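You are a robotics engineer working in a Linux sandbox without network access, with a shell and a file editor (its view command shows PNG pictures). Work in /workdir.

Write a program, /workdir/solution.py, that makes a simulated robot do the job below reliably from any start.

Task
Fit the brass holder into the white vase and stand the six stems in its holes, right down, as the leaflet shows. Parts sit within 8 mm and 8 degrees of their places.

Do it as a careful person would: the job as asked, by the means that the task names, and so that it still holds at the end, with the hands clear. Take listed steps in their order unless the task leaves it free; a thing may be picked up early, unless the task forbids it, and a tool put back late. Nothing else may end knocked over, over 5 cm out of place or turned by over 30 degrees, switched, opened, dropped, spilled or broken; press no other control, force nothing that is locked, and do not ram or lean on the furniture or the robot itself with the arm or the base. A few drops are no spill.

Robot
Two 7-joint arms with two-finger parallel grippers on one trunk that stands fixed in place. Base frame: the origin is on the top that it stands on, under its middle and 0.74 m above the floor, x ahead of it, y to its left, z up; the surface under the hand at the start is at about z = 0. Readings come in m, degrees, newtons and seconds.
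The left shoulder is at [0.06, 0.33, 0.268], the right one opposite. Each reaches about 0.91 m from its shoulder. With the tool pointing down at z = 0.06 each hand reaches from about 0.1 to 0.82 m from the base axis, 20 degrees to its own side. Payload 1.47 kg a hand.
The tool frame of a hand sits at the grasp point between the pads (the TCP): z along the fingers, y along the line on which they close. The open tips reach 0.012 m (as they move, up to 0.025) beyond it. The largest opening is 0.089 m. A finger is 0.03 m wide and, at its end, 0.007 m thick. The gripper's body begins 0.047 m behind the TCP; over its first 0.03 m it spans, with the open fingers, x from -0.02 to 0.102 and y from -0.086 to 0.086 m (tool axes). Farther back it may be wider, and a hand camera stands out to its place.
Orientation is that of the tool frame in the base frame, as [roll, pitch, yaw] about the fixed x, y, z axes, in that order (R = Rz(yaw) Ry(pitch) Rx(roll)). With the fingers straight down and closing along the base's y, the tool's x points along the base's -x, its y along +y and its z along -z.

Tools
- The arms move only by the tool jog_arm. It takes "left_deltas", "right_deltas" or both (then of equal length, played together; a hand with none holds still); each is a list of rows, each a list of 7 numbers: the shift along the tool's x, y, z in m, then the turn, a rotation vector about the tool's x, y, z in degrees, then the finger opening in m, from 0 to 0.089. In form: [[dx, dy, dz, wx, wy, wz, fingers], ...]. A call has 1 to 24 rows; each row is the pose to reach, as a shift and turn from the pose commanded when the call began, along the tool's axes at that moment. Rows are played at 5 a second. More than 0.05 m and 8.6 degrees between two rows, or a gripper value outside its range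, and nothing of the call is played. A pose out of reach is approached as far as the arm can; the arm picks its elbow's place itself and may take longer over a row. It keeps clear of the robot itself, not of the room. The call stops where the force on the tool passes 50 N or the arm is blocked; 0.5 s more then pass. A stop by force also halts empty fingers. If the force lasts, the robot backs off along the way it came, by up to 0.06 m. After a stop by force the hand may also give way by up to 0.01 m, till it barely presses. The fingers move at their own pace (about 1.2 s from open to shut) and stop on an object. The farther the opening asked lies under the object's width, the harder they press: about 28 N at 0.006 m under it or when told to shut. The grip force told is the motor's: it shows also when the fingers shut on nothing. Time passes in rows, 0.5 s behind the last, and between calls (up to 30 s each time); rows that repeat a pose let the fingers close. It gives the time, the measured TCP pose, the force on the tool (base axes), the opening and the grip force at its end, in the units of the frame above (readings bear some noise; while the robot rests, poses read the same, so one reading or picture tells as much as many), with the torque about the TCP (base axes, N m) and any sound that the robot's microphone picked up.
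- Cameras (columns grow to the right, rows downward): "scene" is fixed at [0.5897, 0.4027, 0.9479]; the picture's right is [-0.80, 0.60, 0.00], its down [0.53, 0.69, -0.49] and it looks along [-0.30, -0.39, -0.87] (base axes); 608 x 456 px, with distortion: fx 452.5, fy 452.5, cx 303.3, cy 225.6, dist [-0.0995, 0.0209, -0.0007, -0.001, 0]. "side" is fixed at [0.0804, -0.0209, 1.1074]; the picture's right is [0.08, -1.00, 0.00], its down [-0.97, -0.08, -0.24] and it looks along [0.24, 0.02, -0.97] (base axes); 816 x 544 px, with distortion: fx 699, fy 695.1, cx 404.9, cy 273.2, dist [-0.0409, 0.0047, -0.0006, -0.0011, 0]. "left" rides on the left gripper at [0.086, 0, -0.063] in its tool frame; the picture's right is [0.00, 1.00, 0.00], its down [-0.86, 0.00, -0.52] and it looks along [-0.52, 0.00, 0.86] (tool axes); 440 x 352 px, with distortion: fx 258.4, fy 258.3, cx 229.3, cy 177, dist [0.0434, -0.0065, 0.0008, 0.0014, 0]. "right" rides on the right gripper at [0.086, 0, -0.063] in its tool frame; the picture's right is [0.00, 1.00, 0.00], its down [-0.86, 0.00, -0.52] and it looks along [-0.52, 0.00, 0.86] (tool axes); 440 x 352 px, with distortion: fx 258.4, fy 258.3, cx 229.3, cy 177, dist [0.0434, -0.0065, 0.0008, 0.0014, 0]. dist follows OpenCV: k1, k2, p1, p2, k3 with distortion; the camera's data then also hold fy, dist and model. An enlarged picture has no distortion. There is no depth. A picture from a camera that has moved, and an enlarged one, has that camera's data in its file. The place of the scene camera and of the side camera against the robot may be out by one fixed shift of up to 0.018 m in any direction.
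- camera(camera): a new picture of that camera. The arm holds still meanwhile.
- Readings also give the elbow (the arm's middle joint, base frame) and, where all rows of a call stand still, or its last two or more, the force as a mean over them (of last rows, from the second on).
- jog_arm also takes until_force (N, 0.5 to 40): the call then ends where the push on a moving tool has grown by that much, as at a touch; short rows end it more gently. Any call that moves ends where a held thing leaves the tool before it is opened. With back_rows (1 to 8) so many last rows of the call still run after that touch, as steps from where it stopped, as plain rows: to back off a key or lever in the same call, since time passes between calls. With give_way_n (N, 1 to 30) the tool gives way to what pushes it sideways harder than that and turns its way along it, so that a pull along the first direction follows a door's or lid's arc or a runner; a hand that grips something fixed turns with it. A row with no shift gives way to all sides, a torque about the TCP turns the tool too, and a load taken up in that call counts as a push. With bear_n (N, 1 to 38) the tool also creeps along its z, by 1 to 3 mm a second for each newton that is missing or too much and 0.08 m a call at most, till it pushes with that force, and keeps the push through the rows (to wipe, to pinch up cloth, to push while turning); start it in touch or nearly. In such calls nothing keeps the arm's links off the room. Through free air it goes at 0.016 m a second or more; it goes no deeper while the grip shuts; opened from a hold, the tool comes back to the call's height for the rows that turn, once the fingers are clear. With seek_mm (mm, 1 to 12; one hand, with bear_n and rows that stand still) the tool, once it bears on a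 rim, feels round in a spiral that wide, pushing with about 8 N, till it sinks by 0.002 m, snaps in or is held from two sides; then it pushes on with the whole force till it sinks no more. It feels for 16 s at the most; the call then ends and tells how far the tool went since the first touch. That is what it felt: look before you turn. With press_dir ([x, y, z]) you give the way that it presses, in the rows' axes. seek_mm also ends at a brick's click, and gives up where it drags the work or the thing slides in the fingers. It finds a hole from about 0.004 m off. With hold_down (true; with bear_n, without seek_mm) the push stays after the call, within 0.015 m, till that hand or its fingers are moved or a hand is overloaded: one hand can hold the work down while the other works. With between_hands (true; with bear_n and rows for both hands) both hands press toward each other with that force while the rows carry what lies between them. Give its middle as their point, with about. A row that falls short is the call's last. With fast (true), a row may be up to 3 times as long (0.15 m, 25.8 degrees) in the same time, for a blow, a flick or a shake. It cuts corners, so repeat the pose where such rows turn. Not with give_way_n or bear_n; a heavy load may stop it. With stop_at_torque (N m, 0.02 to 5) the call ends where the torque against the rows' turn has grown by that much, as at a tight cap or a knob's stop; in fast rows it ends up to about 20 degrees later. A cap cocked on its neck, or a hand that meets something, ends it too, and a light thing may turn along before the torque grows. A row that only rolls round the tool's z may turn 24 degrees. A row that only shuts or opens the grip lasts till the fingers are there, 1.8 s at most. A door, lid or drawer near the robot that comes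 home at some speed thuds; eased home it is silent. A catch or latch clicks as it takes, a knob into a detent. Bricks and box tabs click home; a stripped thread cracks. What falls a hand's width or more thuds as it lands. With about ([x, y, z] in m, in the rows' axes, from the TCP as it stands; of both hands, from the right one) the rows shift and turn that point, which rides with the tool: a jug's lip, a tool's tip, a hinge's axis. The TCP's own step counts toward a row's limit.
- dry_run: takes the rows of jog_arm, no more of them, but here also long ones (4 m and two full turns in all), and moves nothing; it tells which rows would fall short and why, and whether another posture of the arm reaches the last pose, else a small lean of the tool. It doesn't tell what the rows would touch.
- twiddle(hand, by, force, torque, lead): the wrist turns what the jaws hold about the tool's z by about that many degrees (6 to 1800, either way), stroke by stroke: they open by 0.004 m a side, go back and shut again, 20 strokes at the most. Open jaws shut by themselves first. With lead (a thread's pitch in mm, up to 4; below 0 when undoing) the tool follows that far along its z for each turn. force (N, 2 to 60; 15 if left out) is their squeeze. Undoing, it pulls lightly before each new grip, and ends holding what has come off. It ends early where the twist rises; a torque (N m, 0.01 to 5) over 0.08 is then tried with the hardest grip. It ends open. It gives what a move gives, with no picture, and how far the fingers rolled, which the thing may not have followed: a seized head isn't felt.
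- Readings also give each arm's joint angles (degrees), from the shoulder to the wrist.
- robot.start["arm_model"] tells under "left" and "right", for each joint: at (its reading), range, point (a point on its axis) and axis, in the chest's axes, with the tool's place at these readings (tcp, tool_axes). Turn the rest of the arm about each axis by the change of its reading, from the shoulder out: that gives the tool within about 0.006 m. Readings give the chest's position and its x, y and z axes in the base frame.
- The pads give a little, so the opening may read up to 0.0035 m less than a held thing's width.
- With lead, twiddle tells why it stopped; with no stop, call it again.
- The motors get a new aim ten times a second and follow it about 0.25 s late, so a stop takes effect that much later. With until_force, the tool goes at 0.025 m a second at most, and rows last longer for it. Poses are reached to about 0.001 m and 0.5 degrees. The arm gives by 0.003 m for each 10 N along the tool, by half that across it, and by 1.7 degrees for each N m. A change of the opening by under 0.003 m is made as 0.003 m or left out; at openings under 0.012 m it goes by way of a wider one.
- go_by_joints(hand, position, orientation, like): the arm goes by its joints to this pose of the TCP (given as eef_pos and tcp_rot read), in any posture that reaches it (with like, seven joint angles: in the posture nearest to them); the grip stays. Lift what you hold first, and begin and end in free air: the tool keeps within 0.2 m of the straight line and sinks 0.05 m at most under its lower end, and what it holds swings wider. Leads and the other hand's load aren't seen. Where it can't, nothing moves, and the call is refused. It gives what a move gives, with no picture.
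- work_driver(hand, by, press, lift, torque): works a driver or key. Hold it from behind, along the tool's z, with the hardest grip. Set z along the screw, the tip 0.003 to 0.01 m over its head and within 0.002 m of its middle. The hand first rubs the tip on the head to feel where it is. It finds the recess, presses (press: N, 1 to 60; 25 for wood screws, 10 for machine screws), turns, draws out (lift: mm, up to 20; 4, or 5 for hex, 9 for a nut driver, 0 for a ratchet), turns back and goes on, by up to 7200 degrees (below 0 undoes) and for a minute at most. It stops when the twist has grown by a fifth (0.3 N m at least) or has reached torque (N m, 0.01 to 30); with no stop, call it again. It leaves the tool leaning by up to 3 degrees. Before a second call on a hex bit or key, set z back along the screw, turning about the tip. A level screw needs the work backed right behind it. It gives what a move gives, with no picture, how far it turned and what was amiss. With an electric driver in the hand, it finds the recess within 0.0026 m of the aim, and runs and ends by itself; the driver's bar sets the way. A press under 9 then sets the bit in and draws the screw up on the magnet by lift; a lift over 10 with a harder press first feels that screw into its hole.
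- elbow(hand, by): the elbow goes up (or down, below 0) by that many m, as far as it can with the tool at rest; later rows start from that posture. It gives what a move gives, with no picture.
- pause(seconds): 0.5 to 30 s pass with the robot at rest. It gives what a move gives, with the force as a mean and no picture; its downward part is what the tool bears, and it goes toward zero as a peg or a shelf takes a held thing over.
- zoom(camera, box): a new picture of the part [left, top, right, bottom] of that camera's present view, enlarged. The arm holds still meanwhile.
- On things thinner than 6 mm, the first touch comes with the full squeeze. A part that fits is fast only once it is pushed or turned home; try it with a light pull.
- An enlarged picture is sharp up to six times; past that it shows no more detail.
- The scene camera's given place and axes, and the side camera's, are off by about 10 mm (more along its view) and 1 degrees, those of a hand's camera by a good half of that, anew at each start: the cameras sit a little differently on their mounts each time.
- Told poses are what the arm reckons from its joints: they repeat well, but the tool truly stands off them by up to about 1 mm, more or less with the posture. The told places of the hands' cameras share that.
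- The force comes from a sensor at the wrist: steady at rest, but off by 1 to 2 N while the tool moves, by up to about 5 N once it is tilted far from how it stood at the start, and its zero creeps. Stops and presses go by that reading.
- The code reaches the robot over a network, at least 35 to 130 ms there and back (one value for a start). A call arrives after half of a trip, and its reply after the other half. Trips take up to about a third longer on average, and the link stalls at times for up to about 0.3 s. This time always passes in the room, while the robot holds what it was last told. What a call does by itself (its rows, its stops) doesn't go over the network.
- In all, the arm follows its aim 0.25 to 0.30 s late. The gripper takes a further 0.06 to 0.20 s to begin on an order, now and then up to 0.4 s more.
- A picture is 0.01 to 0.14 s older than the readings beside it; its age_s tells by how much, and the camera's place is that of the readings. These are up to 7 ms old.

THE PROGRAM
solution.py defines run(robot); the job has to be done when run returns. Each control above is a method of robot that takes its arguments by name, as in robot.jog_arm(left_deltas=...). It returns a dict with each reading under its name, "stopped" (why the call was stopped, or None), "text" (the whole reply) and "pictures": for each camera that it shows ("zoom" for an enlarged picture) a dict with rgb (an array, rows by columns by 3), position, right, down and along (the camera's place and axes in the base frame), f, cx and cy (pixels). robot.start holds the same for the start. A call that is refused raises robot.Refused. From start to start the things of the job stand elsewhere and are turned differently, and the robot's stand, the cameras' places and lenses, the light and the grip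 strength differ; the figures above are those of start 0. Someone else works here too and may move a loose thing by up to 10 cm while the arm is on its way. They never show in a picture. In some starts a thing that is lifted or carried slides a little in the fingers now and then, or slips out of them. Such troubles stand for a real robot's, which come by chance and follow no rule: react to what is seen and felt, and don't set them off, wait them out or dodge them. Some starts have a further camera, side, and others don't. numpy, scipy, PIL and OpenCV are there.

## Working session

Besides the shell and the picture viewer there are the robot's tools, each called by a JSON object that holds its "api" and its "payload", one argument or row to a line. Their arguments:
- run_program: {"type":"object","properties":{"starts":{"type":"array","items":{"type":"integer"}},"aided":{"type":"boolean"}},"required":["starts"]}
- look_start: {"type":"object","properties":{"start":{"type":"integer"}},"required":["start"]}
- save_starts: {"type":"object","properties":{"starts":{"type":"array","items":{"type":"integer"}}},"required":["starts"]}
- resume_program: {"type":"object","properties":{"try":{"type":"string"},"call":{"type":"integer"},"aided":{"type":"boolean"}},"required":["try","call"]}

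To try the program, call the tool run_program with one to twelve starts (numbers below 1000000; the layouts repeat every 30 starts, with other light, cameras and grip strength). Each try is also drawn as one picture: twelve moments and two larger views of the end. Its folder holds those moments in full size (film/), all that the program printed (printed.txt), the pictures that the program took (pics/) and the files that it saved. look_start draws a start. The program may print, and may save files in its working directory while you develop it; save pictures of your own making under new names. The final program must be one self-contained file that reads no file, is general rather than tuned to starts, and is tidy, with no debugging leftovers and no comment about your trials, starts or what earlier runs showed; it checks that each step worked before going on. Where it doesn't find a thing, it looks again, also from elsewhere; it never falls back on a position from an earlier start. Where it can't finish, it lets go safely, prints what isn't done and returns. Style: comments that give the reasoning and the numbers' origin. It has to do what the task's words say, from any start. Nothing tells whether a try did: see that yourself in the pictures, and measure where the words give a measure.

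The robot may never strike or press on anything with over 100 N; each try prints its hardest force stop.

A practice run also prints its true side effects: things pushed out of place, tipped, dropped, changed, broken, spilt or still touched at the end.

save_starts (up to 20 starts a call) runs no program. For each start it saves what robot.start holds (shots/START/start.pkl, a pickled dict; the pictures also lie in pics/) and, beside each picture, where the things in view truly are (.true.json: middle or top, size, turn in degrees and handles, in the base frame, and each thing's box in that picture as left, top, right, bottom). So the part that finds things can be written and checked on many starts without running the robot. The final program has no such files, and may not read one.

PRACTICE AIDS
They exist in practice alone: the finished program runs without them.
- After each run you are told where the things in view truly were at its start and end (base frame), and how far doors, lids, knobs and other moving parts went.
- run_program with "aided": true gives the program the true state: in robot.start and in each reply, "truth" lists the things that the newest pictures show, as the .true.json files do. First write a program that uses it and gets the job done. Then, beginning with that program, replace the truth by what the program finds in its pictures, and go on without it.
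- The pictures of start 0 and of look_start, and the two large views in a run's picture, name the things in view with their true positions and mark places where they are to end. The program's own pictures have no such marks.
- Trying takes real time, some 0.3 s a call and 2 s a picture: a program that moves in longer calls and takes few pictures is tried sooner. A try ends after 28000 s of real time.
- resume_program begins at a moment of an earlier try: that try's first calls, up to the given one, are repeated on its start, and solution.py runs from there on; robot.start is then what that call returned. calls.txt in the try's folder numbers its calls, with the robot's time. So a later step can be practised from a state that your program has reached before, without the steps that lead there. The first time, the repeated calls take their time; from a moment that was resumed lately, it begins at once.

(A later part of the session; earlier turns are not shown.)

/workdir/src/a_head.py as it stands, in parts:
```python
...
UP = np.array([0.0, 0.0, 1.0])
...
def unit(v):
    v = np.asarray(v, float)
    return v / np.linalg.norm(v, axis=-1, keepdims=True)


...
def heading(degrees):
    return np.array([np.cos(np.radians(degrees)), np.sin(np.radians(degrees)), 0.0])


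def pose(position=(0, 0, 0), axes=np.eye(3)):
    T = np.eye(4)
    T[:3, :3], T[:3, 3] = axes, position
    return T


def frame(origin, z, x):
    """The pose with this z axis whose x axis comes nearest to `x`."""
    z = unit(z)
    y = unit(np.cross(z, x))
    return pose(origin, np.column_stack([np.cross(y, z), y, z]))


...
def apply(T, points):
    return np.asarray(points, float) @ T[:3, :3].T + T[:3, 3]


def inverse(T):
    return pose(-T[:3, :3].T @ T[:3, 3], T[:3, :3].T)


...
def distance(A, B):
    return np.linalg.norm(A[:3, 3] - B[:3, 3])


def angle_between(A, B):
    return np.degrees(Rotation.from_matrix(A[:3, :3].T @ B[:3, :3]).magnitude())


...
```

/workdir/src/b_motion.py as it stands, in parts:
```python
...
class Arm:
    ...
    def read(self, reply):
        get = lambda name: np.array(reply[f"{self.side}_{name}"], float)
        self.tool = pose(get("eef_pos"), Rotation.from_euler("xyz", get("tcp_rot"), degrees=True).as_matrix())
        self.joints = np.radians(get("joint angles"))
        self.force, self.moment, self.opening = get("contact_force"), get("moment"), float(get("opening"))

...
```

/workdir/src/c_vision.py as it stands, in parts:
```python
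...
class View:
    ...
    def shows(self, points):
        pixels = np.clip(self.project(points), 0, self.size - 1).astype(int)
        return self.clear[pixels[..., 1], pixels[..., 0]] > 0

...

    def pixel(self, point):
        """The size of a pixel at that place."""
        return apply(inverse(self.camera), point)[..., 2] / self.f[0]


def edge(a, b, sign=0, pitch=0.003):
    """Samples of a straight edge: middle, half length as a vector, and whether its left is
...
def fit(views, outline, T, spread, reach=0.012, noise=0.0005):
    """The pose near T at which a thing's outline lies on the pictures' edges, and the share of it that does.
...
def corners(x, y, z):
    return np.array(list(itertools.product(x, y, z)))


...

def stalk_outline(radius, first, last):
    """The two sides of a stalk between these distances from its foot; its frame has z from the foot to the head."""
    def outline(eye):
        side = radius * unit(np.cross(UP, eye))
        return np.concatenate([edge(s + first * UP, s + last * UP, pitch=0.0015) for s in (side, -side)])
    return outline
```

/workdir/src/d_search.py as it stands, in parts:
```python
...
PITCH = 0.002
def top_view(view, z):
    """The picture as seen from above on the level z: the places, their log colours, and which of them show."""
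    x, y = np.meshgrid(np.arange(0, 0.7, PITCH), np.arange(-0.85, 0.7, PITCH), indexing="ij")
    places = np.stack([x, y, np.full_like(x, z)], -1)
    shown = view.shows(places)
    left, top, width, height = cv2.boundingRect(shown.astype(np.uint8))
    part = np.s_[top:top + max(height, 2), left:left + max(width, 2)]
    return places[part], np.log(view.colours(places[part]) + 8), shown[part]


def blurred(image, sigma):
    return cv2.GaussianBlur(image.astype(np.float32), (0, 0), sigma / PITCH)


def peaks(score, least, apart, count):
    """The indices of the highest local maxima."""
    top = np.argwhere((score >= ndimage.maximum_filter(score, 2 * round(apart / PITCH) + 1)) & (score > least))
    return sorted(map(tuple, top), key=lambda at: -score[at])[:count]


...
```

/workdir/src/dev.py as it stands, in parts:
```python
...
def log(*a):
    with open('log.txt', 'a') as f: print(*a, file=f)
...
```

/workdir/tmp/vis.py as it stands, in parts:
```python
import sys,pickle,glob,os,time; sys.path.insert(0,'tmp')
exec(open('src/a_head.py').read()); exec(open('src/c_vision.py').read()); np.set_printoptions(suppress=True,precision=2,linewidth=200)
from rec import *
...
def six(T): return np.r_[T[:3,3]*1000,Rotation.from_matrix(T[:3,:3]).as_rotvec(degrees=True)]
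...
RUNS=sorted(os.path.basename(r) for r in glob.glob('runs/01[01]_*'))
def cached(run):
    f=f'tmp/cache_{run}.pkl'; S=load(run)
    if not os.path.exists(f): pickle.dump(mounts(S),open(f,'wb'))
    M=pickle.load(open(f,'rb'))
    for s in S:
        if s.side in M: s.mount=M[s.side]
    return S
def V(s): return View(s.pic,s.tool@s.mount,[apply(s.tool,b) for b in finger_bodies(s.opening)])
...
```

View /workdir/tmp/m1.png

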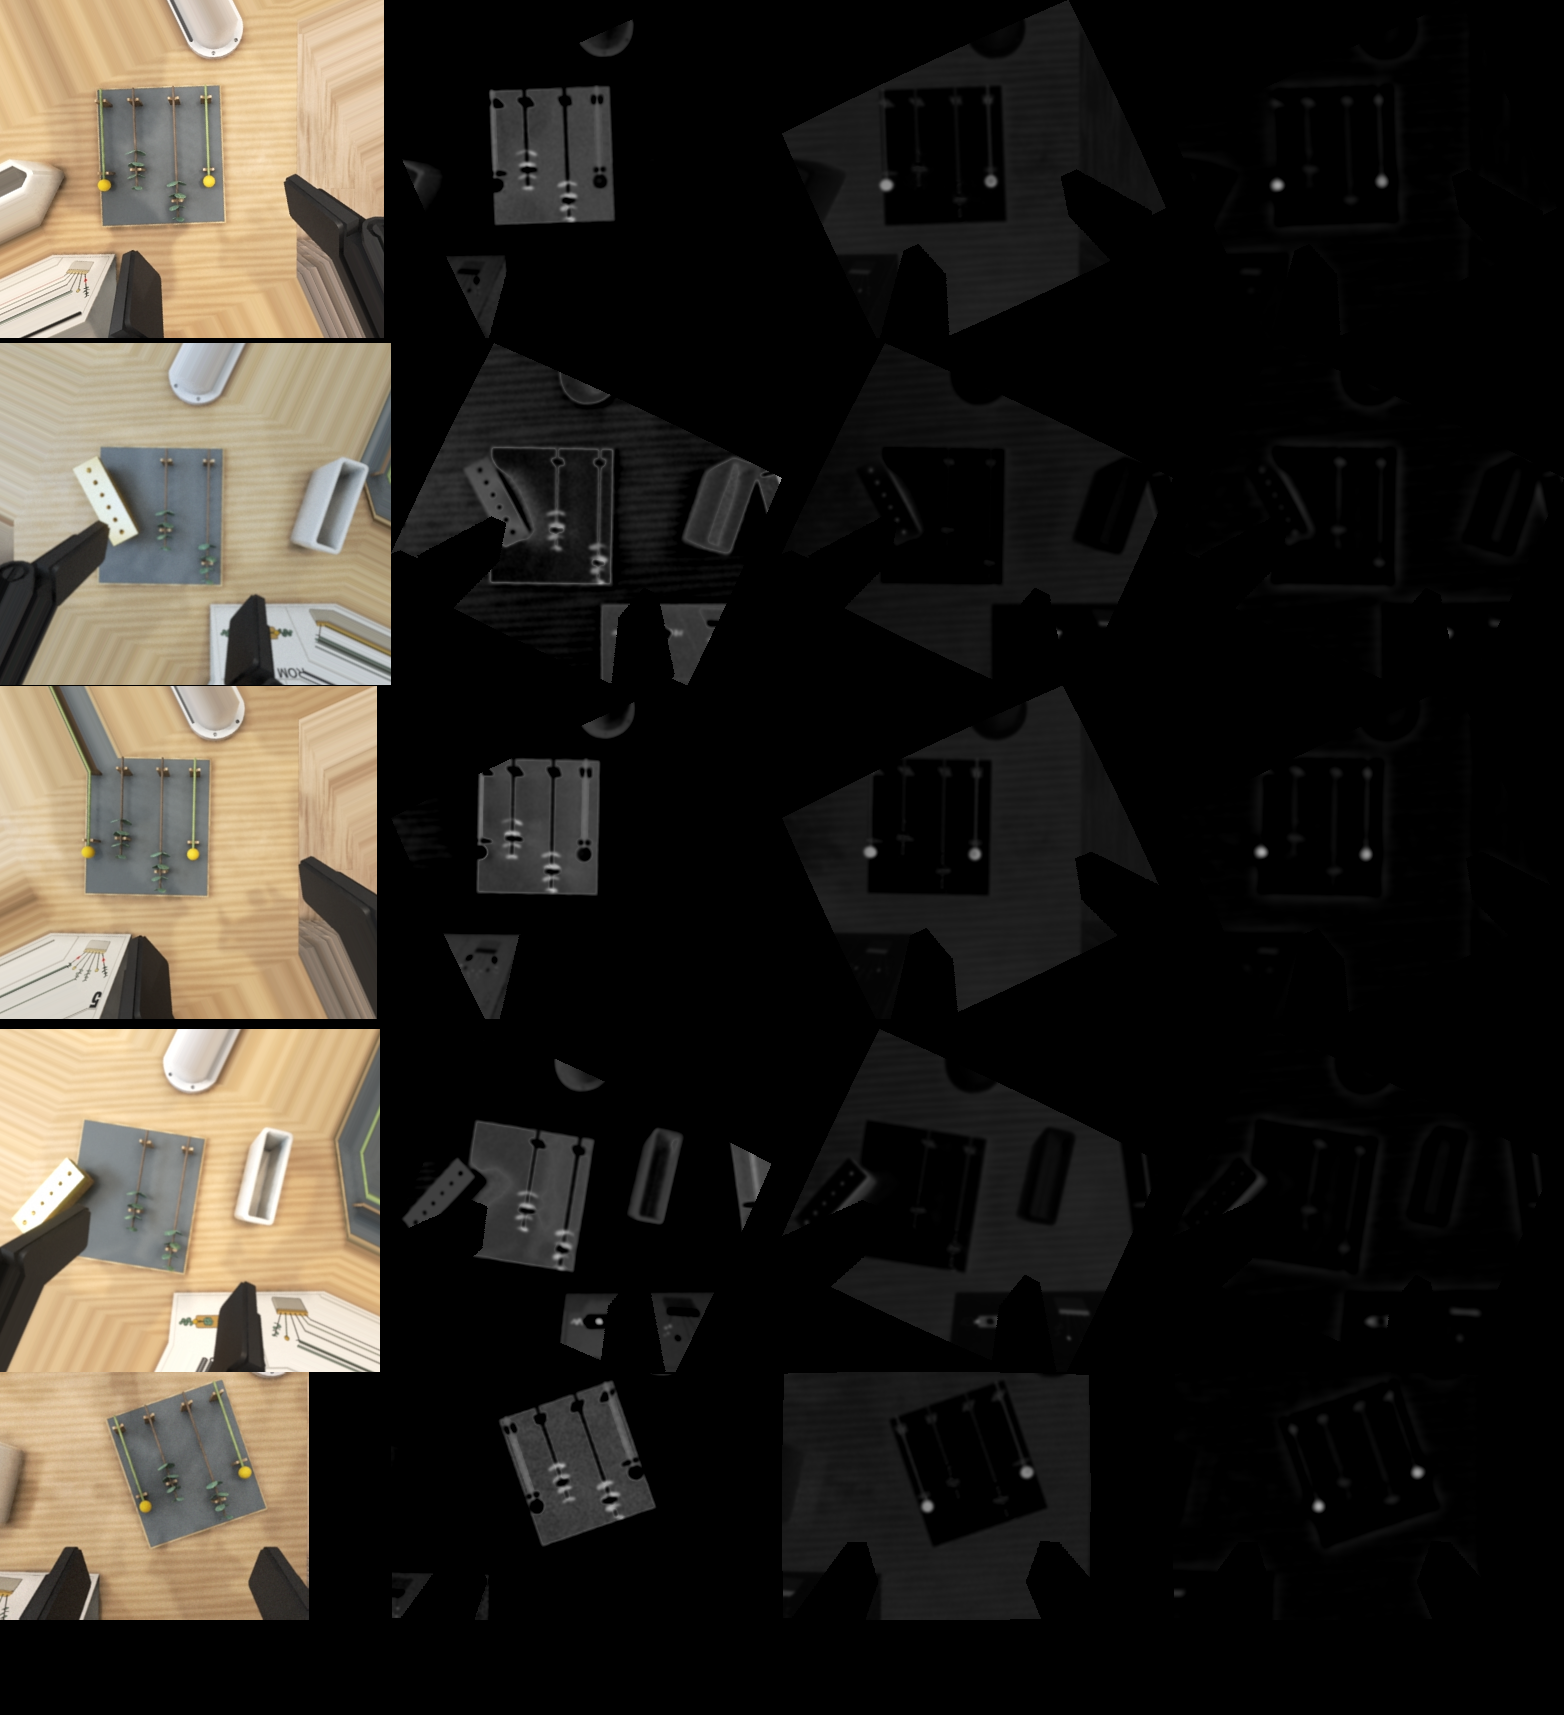

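```bash
cd /workdir; export OMP_NUM_THREADS=1 OPENBLAS_NUM_THREADS=1; cat >> src/d_search.py <<'E'


# A stem's frame is at its foot, z toward its head. By kind: its length, and how far the middle of its head is from the foot.
STEMS = {"long": (0.269, 0.229), "flower": (0.205, 0.193), "short": (0.204, 0.164)}
STALK = 0.0022
RESTS = 0.036


def ridge(view, points, across):
    """How much the colour at the points differs from that on both sides of them, from 0 to 1."""
    left, middle, right = (np.log(view.colours(points + side * across) + 8) for side in (-1, 0, 1))
    return np.sqrt(np.clip(((middle - left) * (middle - right)).sum(-1), 0, 0.09)) / 0.3


def stems_in(view):
    """The stems that lie in a picture from above, as (kind, pose, score): heads by their colour, then the stalk from each."""
    places, colours, shown = top_view(view, RESTS)
    red, green, blue = np.moveaxis(blurred(colours, 0.002), -1, 0)
    stands_out = lambda image: image - blurred(image, 0.02)
    leaf = np.clip(np.minimum(stands_out(green - red), stands_out(green - (red + blue) / 2)) / 0.08, 0, 1) * shown
    ball = blurred(stands_out(np.minimum(red, green) - blue), 0.005) * shown
    heads = [(at, ("flower",), 0.004) for at in peaks(ball, 0.4, 0.015, 6)]
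    heads += [(at, ("long", "short"), 0.014) for at in peaks(blurred(leaf, 0.012), 0.1, 0.03, 12)]
    found = []
    for at, kinds, play in heads:
        ways = np.array([heading(a) for a in np.arange(0, 360, 1.5)])[:, None, None]
        across = np.cross(UP, ways)
        lines = places[at] + across * np.arange(-play, play + 0.001, 0.002)[:, None, None] + ways * np.arange(0.05, 0.13, 0.004)[:, None]
        score = (ridge(view, lines, 0.005 * across) * view.shows(lines)).mean(-1)
        i, j = np.unravel_index(score.argmax(), score.shape)
        if score[i, j] < 0.4:
            continue
        T = frame(lines[i, j, 0] - 0.05 * ways[i, 0, 0], -ways[i, 0, 0], UP)
        T, _ = fit([view], stalk_outline(-0.14, -0.045), T, [1e-4, 0.004, 1e-4, 0.03, 1e-4, 1e-4], 0.008)
        along = np.arange(-0.29, 0.09, PITCH)
        line = apply(T, np.outer(along, UP))
        middle = 0.0
        if kinds != ("flower",):
            strip = line[:, None] + np.outer(np.arange(-0.016, 0.017, PITCH), T[:3, 1])
            leaves = ndimage.map_coordinates(leaf, np.moveaxis((strip - places[0, 0])[..., :2] / PITCH, -1, 0), order=1).mean(1)
            middle = along[np.argmax(ndimage.gaussian_filter1d(leaves, 0.025 / PITCH) * (np.abs(along) < 0.04))]
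        # The foot is where the stalk's ridge, summed from the head on, stops growing.
        bare = along < middle - 0.05
        gain = np.cumsum((ridge(view, line, 0.005 * T[:3, 1])[bare] - 0.5 * score[i, j])[::-1])[::-1]
        foot = gain.argmax()
        misfit, kind = min((abs((middle - along[foot]) / STEMS[kind][1] - 0.97), kind) for kind in kinds)
        whole = (along > along[foot] - 0.012) & (along < middle + 0.015)
        if misfit < 0.13 and view.shows(line[whole]).all():
            found.append((kind, T @ pose(along[foot] * UP), score[i, j] - misfit))
        if DEBUG: print('   seed', places[at], kinds[0], round(score[i, j], 2), round(middle - along[foot], 3), view.shows(line[whole]).all())  # DEV
    return found
E
python - <<'E'
s=open('src/c_vision.py').read()
a=s.index("def stalk_outline")
s=s[:a]+'''def stalk_outline(first, last):
    """The two sides of a stalk between these places on its z axis."""
    def outline(eye):
        side = STALK * unit(np.cross(UP, eye))
        return np.concatenate([edge(s + first * UP, s + last * UP, pitch=0.0015) for s in (side, -side)])
    return outline


'''
open('src/c_vision.py','w').write(s)
E
cat >> tmp/vis.py <<'E'
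DEBUG=False
def kind_of(n): return 'long' if 'long' in n else 'short' if 'short' in n else 'flower' if 'flower' in n else None
def lying(t):
    k = kind_of(t['name']); d = heading(t['yaw'] + 90)
    return frame(np.array(t['centre']) - d * STEMS[k][0] / 2, d, UP)
def all_stems(S):
    o={}
    for s in S:
        if s.tag in('survey','start'):
            for t in s.truth:
                if kind_of(t['name']): o[tuple(np.round(t['centre'],2))]=(kind_of(t['name']),lying(t))
    return list(o.values())
E
cat > tmp/t8.py <<'E'
exec(open('tmp/vis.py').read())
E=[]
for run in RUNS:
    S=cached(run); T=all_stems(S); n=[[] for _ in T]; bad=[]; t=time.time()
    for s in S:
        if s.tag=='survey':
            for kind,P,sc in stems_in(V(s)):
                d=[distance(P,U)+0.002*angle_between(P,U) for k,U in T]; i=np.argmin(d)
                if d[i]<0.03 and T[i][0]==kind: n[i].append(round(float(sc),2)); E.append(six(inverse(T[i][1])@P))
                else: bad.append((s.file[-13:],kind,P[:3,3],round(sc,2),T[i][0],round(d[i],3)))
    print(run[4:],round(time.time()-t),' '.join(k[0][0]+str(len(x))+':'+str(max(x,default=0)) for k,x in zip(T,n)),bad)
E=np.array(E); print(E.mean(0),E.std(0),np.abs(E).max(0))
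E
python tmp/t8.py
```

```text
start62 2 f2:1.0 l3:0.65 s3:0.91 f2:0.99 l1:0.54 s4:0.96 [('/006_left.png', 'short', array([ 0.44, -0.19,  0.04]), np.float64(0.54), 'long', np.float64(0.273)), ('012_right.png', 'short', array([ 0.42, -0.21,  0.04]), np.float64(0.31), 'long', np.float64(0.258)), ('012_right.png', 'short', array([0.4 , 0.08, 0.04]), np.float64(0.87), 'flower', np.float64(0.538)), ('012_right.png', 'short', array([0.4 , 0.08, 0.04]), np.float64(0.87), 'flower', np.float64(0.538))]
start64 2 f2:1.0 l2:0.94 s5:0.9 f3:0.99 l4:0.99 s4:0.86 []
start65 2 f2:0.99 l3:0.72 s2:0.67 f3:1.0 l2:0.67 s4:0.86 [('/006_left.png', 'short', array([0.26, 0.29, 0.04]), np.float64(0.55), 'long', np.float64(0.08)), ('012_right.png', 'short', array([0.37, 0.14, 0.04]), np.float64(0.9), 'flower', np.float64(0.539))]
start66 2 f1:0.98 l1:0.86 s3:0.72 f3:0.99 l3:0.96 s3:0.83 [('012_right.png', 'short', array([0.42, 0.13, 0.04]), np.float64(0.9), 'flower', np.float64(0.54)), ('014_right.png', 'short', array([ 0.55, -0.52,  0.04]), np.float64(0.41), 'short', np.float64(0.53)), ('016_right.png', 'short', array([ 0.36, -0.6 ,  0.04]), np.float64(0.84), 'short', np.float64(0.528))]
start68 2 f2:0.99 l2:0.73 s4:0.76 f2:1.0 l2:0.8 s4:0.89 [('/008_left.png', 'short', array([0.46, 0.09, 0.04]), np.float64(0.41), 'flower', np.float64(0.636)), ('012_right.png', 'short', array([ 0.64, -0.1 ,  0.04]), np.float64(0.52), 'flower', np.float64(0.697)), ('012_right.png', 'short', array([0.37, 0.08, 0.04]), np.float64(0.86), 'flower', np.float64(0.539)), ('014_right.png', 'short', array([ 0.41, -0.5 ,  0.04]), np.float64(0.97), 'short', np.float64(0.579))]
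start69 2 f2:1.0 l2:0.73 s4:0.76 f2:1.0 l1:1.0 s4:0.98 [('/008_left.png', 'short', array([0.45, 0.07, 0.04]), np.float64(0.64), 'flower', np.float64(0.632)), ('012_right.png', 'long', array([ 0.33, -0.4 ,  0.04]), np.float64(0.38), 'short', np.float64(0.24)), ('012_right.png', 'short', array([0.35, 0.07, 0.04]), np.float64(0.88), 'flower', np.float64(0.54))]
start70 3 f1:0.98 l2:0.5 s2:0.85 f2:0.98 l3:0.97 s1:0.84 [('012_right.png', 'short', array([0.39, 0.06, 0.04]), np.float64(0.87), 'flower', np.float64(0.541)), ('014_right.png', 'short', array([ 0.42, -0.35,  0.04]), np.float64(0.49), 'long', np.float64(0.187)), ('014_right.png', 'long', array([ 0.19, -0.56,  0.04]), np.float64(0.43), 'short', np.float64(0.127))]
start71 2 f1:0.99 l3:0.62 s2:0.63 f3:0.99 l2:0.97 s2:0.93 [('017_right.png', 'long', array([ 0.31, -0.57,  0.04]), np.float64(0.7), 'short', np.float64(0.365))]
start72 3 f2:0.98 l3:0.8 s5:0.89 f2:0.99 l1:0.69 s1:0.78 [('012_right.png', 'long', array([ 0.61, -0.01,  0.04]), np.float64(0.34), 'long', np.float64(0.595)), ('012_right.png', 'short', array([0.38, 0.11, 0.04]), np.float64(0.87), 'flower', np.float64(0.538)), ('012_right.png', 'short', array([0.38, 0.11, 0.04]), np.float64(0.88), 'flower', np.float64(0.539)), ('014_right.png', 'short', array([ 0.26, -0.41,  0.04]), np.float64(0.37), 'short', np.float64(0.223))]
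start73 2 f2:0.98 l2:0.93 s5:0.99 f2:0.99 l4:0.98 s4:0.98 [('012_right.png', 'short', array([0.4 , 0.05, 0.04]), np.float64(0.87), 'flower', np.float64(0.542)), ('012_right.png', 'short', array([ 0.64, -0.11,  0.04]), np.float64(0.48), 'flower', np.float64(0.673)), ('017_right.png', 'short', array([ 0.38, -0.59,  0.04]), np.float64(0.59), 'short', np.float64(0.559))]
start74 3 f2:0.98 l1:0.6 s3:0.82 f3:1.0 l3:0.94 s4:0.97 [('/008_left.png', 'short', array([0.43, 0.11, 0.04]), np.float64(0.86), 'flower', np.float64(0.602))]
start75 3 f2:0.98 l2:0.79 s2:0.77 f3:0.99 l2:0.99 s3:0.99 [('014_right.png', 'long', array([ 0.55, -0.52,  0.04]), np.float64(0.46), 'short', np.float64(0.599)), ('017_right.png', 'long', array([ 0.55, -0.52,  0.04]), np.float64(0.37), 'short', np.float64(0.608)), ('017_right.png', 'long', array([ 0.16, -0.49,  0.04]), np.float64(0.52), 'short', np.float64(0.149))]
start76 2 f2:0.99 l2:0.79 s4:0.89 f2:0.98 l1:0.55 s5:0.99 [('/006_left.png', 'short', array([0.51, 0.06, 0.04]), np.float64(0.69), 'flower', np.float64(0.629))]
start77 2 f2:0.99 l3:0.62 s5:0.84 f2:0.96 l2:0.93 s5:0.98 [('012_right.png', 'short', array([ 0.64, -0.04,  0.04]), np.float64(0.51), 'flower', np.float64(0.653))]
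start78 2 f2:0.99 l2:0.64 s2:0.72 f2:0.99 l3:0.97 s4:0.96 [('/008_left.png', 'short', array([0.2 , 0.21, 0.04]), np.float64(0.63), 'long', np.float64(0.042)), ('/008_left.png', 'short', array([0.45, 0.11, 0.04]), np.float64(0.79), 'flower', np.float64(0.616)), ('012_right.png', 'long', array([ 0.61, -0.03,  0.04]), np.float64(0.35), 'flower', np.float64(0.65)), ('012_right.png', 'short', array([0.38, 0.1 , 0.04]), np.float64(0.88), 'flower', np.float64(0.541))]
start79 3 f2:1.0 l3:0.58 s4:0.71 f2:1.0 l3:0.99 s5:0.97 [('/008_left.png', 'short', array([0.46, 0.03, 0.04]), np.float64(0.57), 'flower', np.float64(0.623)), ('012_right.png', 'short', array([0.21, 0.15, 0.04]), np.float64(0.46), 'long', np.float64(0.038)), ('012_right.png', 'short', array([ 0.64, -0.12,  0.04]), np.float64(0.52), 'long', np.float64(0.66))]
start80 2 f2:1.0 l3:0.85 s5:0.9 f2:0.98 l2:0.99 s3:0.93 [('012_right.png', 'short', array([0.41, 0.08, 0.04]), np.float64(0.9), 'flower', np.float64(0.539)), ('014_right.png', 'short', array([ 0.21, -0.54,  0.04]), np.float64(0.54), 'short', np.float64(0.135)), ('017_right.png', 'short', array([ 0.2 , -0.55,  0.04]), np.float64(0.87), 'short', np.float64(0.146))]
start81 3 f2:1.0 l3:0.86 s4:0.83 f1:1.0 l3:0.96 s4:0.96 [('012_right.png', 'short', array([0.38, 0.07, 0.04]), np.float64(0.87), 'flower', np.float64(0.54)), ('017_right.png', 'short', array([ 0.36, -0.53,  0.04]), np.float64(0.83), 'short', np.float64(0.505)), ('017_right.png', 'short', array([ 0.5 , -0.52,  0.04]), np.float64(0.93), 'short', np.float64(0.668))]
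[-0.   -0.02  0.37 -0.02  0.   -0.  ] [0.   1.58 4.2  0.38 0.   0.  ] [ 0.    6.32 27.75  1.5   0.    0.  ]
```

```bash
cd /workdir; export OMP_NUM_THREADS=1 OPENBLAS_NUM_THREADS=1; cat > tmp/t9.py <<'E'
exec(open('tmp/vis.py').read())
ch=lambda c: np.stack([c[...,1]-c[...,0],c[...,1]-c[...,2]],-1)
rows=[]
for run in RUNS:
    S=cached(run); T=all_stems(S)
    for s in S:
        if s.tag=='survey':
            v=V(s); places,c,shown=top_view(v,0.036); med=np.median(ch(c)[shown],0); r=[med]
            L=[];Bd=[];G=[];Br=[]
            for k,P in T:
                pts=apply(P,np.outer(np.arange(0.05,0.11,0.002),UP))
                if v.shows(pts).all():
                    (G if k=='flower' else Br).append(np.median(ch(np.log(v.colours(pts)+8)),0))
                    if k=='short': Bd.append(np.median(ch(np.log(v.colours(pts+0.02*P[:3,1])+8)),0))
                if k!='flower':
                    g=apply(P,corners([0],np.arange(-0.018,0.019,0.002),STEMS[k][0]-np.arange(0,0.08,0.002)))
                    if v.shows(g).all():
                        x=ch(np.log(v.colours(g)+8)); i=np.argsort(x.min(1))[-80:]; L.append(np.median(x[i],0))
            rows.append(np.concatenate([med]+[np.mean(a,0)-med if a else [np.nan]*2 for a in (L,Bd,G,Br)]))
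rows=np.array(rows); print('median  leaf  board green brown (G-R,G-B) rel. to median')
for f in (np.nanmean,np.nanstd,np.nanmin,np.nanmax): print(f(rows,0))
A=rows.copy(); A[:,2:]+=np.tile(rows[:,:2],4); print('absolute')
for f in (np.nanmean,np.nanstd,np.nanmin,np.nanmax): print(f(A,0))
E
python tmp/t9.py
```

```text
median  leaf  board green brown (G-R,G-B) rel. to median
[-0.11  0.22  0.31 -0.06  0.16 -0.23  0.19  0.08  0.02 -0.11]
[0.03 0.03 0.02 0.03 0.03 0.03 0.03 0.03 0.03 0.03]
[-0.2   0.12  0.2  -0.1   0.06 -0.28  0.07  0.02 -0.1  -0.17]
[-0.    0.29  0.36  0.03  0.22 -0.14  0.24  0.18  0.09  0.  ]
absolute
[-0.11  0.22  0.19  0.16  0.05 -0.01  0.07  0.31 -0.09  0.11]
[0.03 0.03 0.02 0.02 0.03 0.03 0.02 0.02 0.03 0.03]
[-0.2   0.12  0.14  0.1  -0.01 -0.08  0.03  0.25 -0.16  0.01]
[-0.    0.29  0.25  0.2   0.11  0.05  0.13  0.36 -0.01  0.17]
```

```bash
cd /workdir; export OMP_NUM_THREADS=1 OPENBLAS_NUM_THREADS=1; python - <<'E'
s=open('src/d_search.py').read()
a=s.index("def stems_in(view)")
s=s[:a]+'''def heads_in(view):
    """Places that may be a flower's ball or a sprig's leaves, and a function that tells how leafy places are."""
    places, colours, shown = top_view(view, RESTS)
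    red, green, blue = np.moveaxis(blurred(colours, 0.002), -1, 0)
    yellow = np.minimum(red, green) - blue
    ball = (blurred(yellow, 0.005) - blurred(yellow, 0.02)) * shown
    return ([(places[at], ("flower",)) for at in peaks(ball, 0.4, 0.015, 6)]
            + [(places[at], ("long", "short")) for at in peaks(blurred(leafy(colours) * shown, 0.012), 0.08, 0.03, 12)])


def leafy(colours):
    """Leaves are 0.16 greener (in log colour) than red and than blue; boards, wood and green stalks under 0.1."""
    return np.clip((colours[..., 1] - colours[..., [0, 2]].max(-1) - 0.06) / 0.05, 0, 1)


def stem_from(view, head, kinds):
    """The stem whose stalk leads away from this head, as (kind, pose, score), or None."""
    ways = np.array([heading(a) for a in np.arange(0, 360, 1.5)])[:, None, None]
    across = np.cross(UP, ways)
    play = np.arange(-2, 3) if kinds == ("flower",) else np.arange(-7, 8)
    lines = head + across * PITCH * play[:, None, None] + ways * np.arange(0.05, 0.13, 0.004)[:, None]
    score = (ridge(view, lines, 0.005 * across) * view.shows(lines)).mean(-1)
    i, j = np.unravel_index(score.argmax(), score.shape)
    T = frame(lines[i, j, 0] - 0.05 * ways[i, 0, 0], -ways[i, 0, 0], UP)
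    T, _ = fit([view], stalk_outline(-0.14, -0.045), T, [1e-4, 0.004, 1e-4, 0.03, 1e-4, 1e-4], 0.008)
    along = np.arange(-0.29, 0.09, PITCH)
    line = apply(T, np.outer(along, UP))
    middle, cover = 0.0, 1.0
    if kinds != ("flower",):
        beside = line[:, None] + np.outer(np.r_[-8:-2, 3:9] * PITCH, T[:3, 1])
        leaves = ndimage.gaussian_filter1d((leafy(view.log_colours(beside)) * view.shows(beside)).mean(1), 0.025 / PITCH)
        k = np.argmax(leaves * (np.abs(along) < 0.04))
        middle, cover = along[k], leaves[k]
    # The foot is where the stalk's ridge, summed from the head on, stops growing.
    bare = line[along < middle - 0.05]
    strength = ridge(view, bare, 0.005 * T[:3, 1])
    foot = np.cumsum(strength[::-1] - 0.5 * score[i, j])[::-1].argmax()
    red, green, _ = np.median(view.log_colours(bare[foot:]), 0)
    misfit, kind = min((abs((middle - along[foot]) / STEMS[kind][1] - 0.97), kind) for kind in kinds)
    whole = (along > along[foot] - 0.012) & (along < middle + 0.015)
    if DEBUG: print('   seed', head, kinds[0], round(score[i, j], 2), round(middle - along[foot], 3), view.shows(line[whole]).all(), cover, green - red)  # DEV
    STATS[:] = score[i, j], misfit, cover, green - red  # DEV
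    if score[i, j] > 0.4 and misfit < 0.13 and cover > 0.05 and view.shows(line[whole]).all():
        return kind, T @ pose(along[foot] * UP), score[i, j] - 2 * misfit
    return None
'''
s=s.replace("np.log(view.colours(points + side * across) + 8)","view.log_colours(points + side * across)").replace("np.log(view.colours(places[part]) + 8)","view.log_colours(places[part])")
open('src/d_search.py','w').write(s)
s=open('src/c_vision.py').read()
s=s.replace('''    def pixel(self''','''    def log_colours(self, points):
        """Differences between these do not change with the light's strength."""
        return np.log(self.colours(points) + 8)

    def pixel(self''')
open('src/c_vision.py','w').write(s)
E
echo 'STATS=[]' >> tmp/vis.py
cat > tmp/t8.py <<'E'
exec(open('tmp/vis.py').read())
E=[]; G={'flower':[],'long':[],'short':[]}
for run in RUNS:
    S=cached(run); T=all_stems(S); n=[[] for _ in T]; bad=[]; t=time.time()
    for s in S:
        if s.tag=='survey':
            v=V(s)
            for head,kinds in heads_in(v):
                r=stem_from(v,head,kinds)
                if not r: continue
                kind,P,sc=r
                d=[distance(P,U)+0.002*angle_between(P,U) for k,U in T]; i=np.argmin(d)
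                if d[i]<0.02 and T[i][0]==kind: n[i].append(round(float(sc),2)); E.append(six(inverse(T[i][1])@P)); G[kind].append(list(STATS))
                else: bad.append(f'\n     {s.file[-13:]} {kind} {P[:2,3]} {T[i][0]} {d[i]:.3f} {np.array(STATS)}')
    print(run[4:],round(time.time()-t),' '.join(k[0][0]+str(len(x))+':'+str(max(x,default=0)) for k,x in zip(T,n)),*bad)
E=np.array(E); print(E.mean(0),E.std(0),np.abs(E).max(0))
for k,g in G.items(): print(k,np.percentile(g,[0,5,50,95,100],axis=0).T.round(2).tolist())
E
python tmp/t8.py
```

```text
start62 2 f2:0.99 l2:0.56 s3:0.83 f2:0.97 l0:0 s4:0.94 
     012_right.png short [ 0.42 -0.21] long 0.258 [ 0.43  0.12  0.09 -0.05]Traceback (most recent call last):
  File "/workdir/tmp/t8.py", line 9, in <module>
    r=stem_from(v,head,kinds)
  File "<string>", line 120, in stem_from
  File "<string>", line 81, in ridge
  File "<string>", line 81, in <genexpr>
  File "<string>", line 41, in log_colours
  File "<string>", line 35, in colours
ValueError: cannot reshape array of size 0 into shape (0,2)
```

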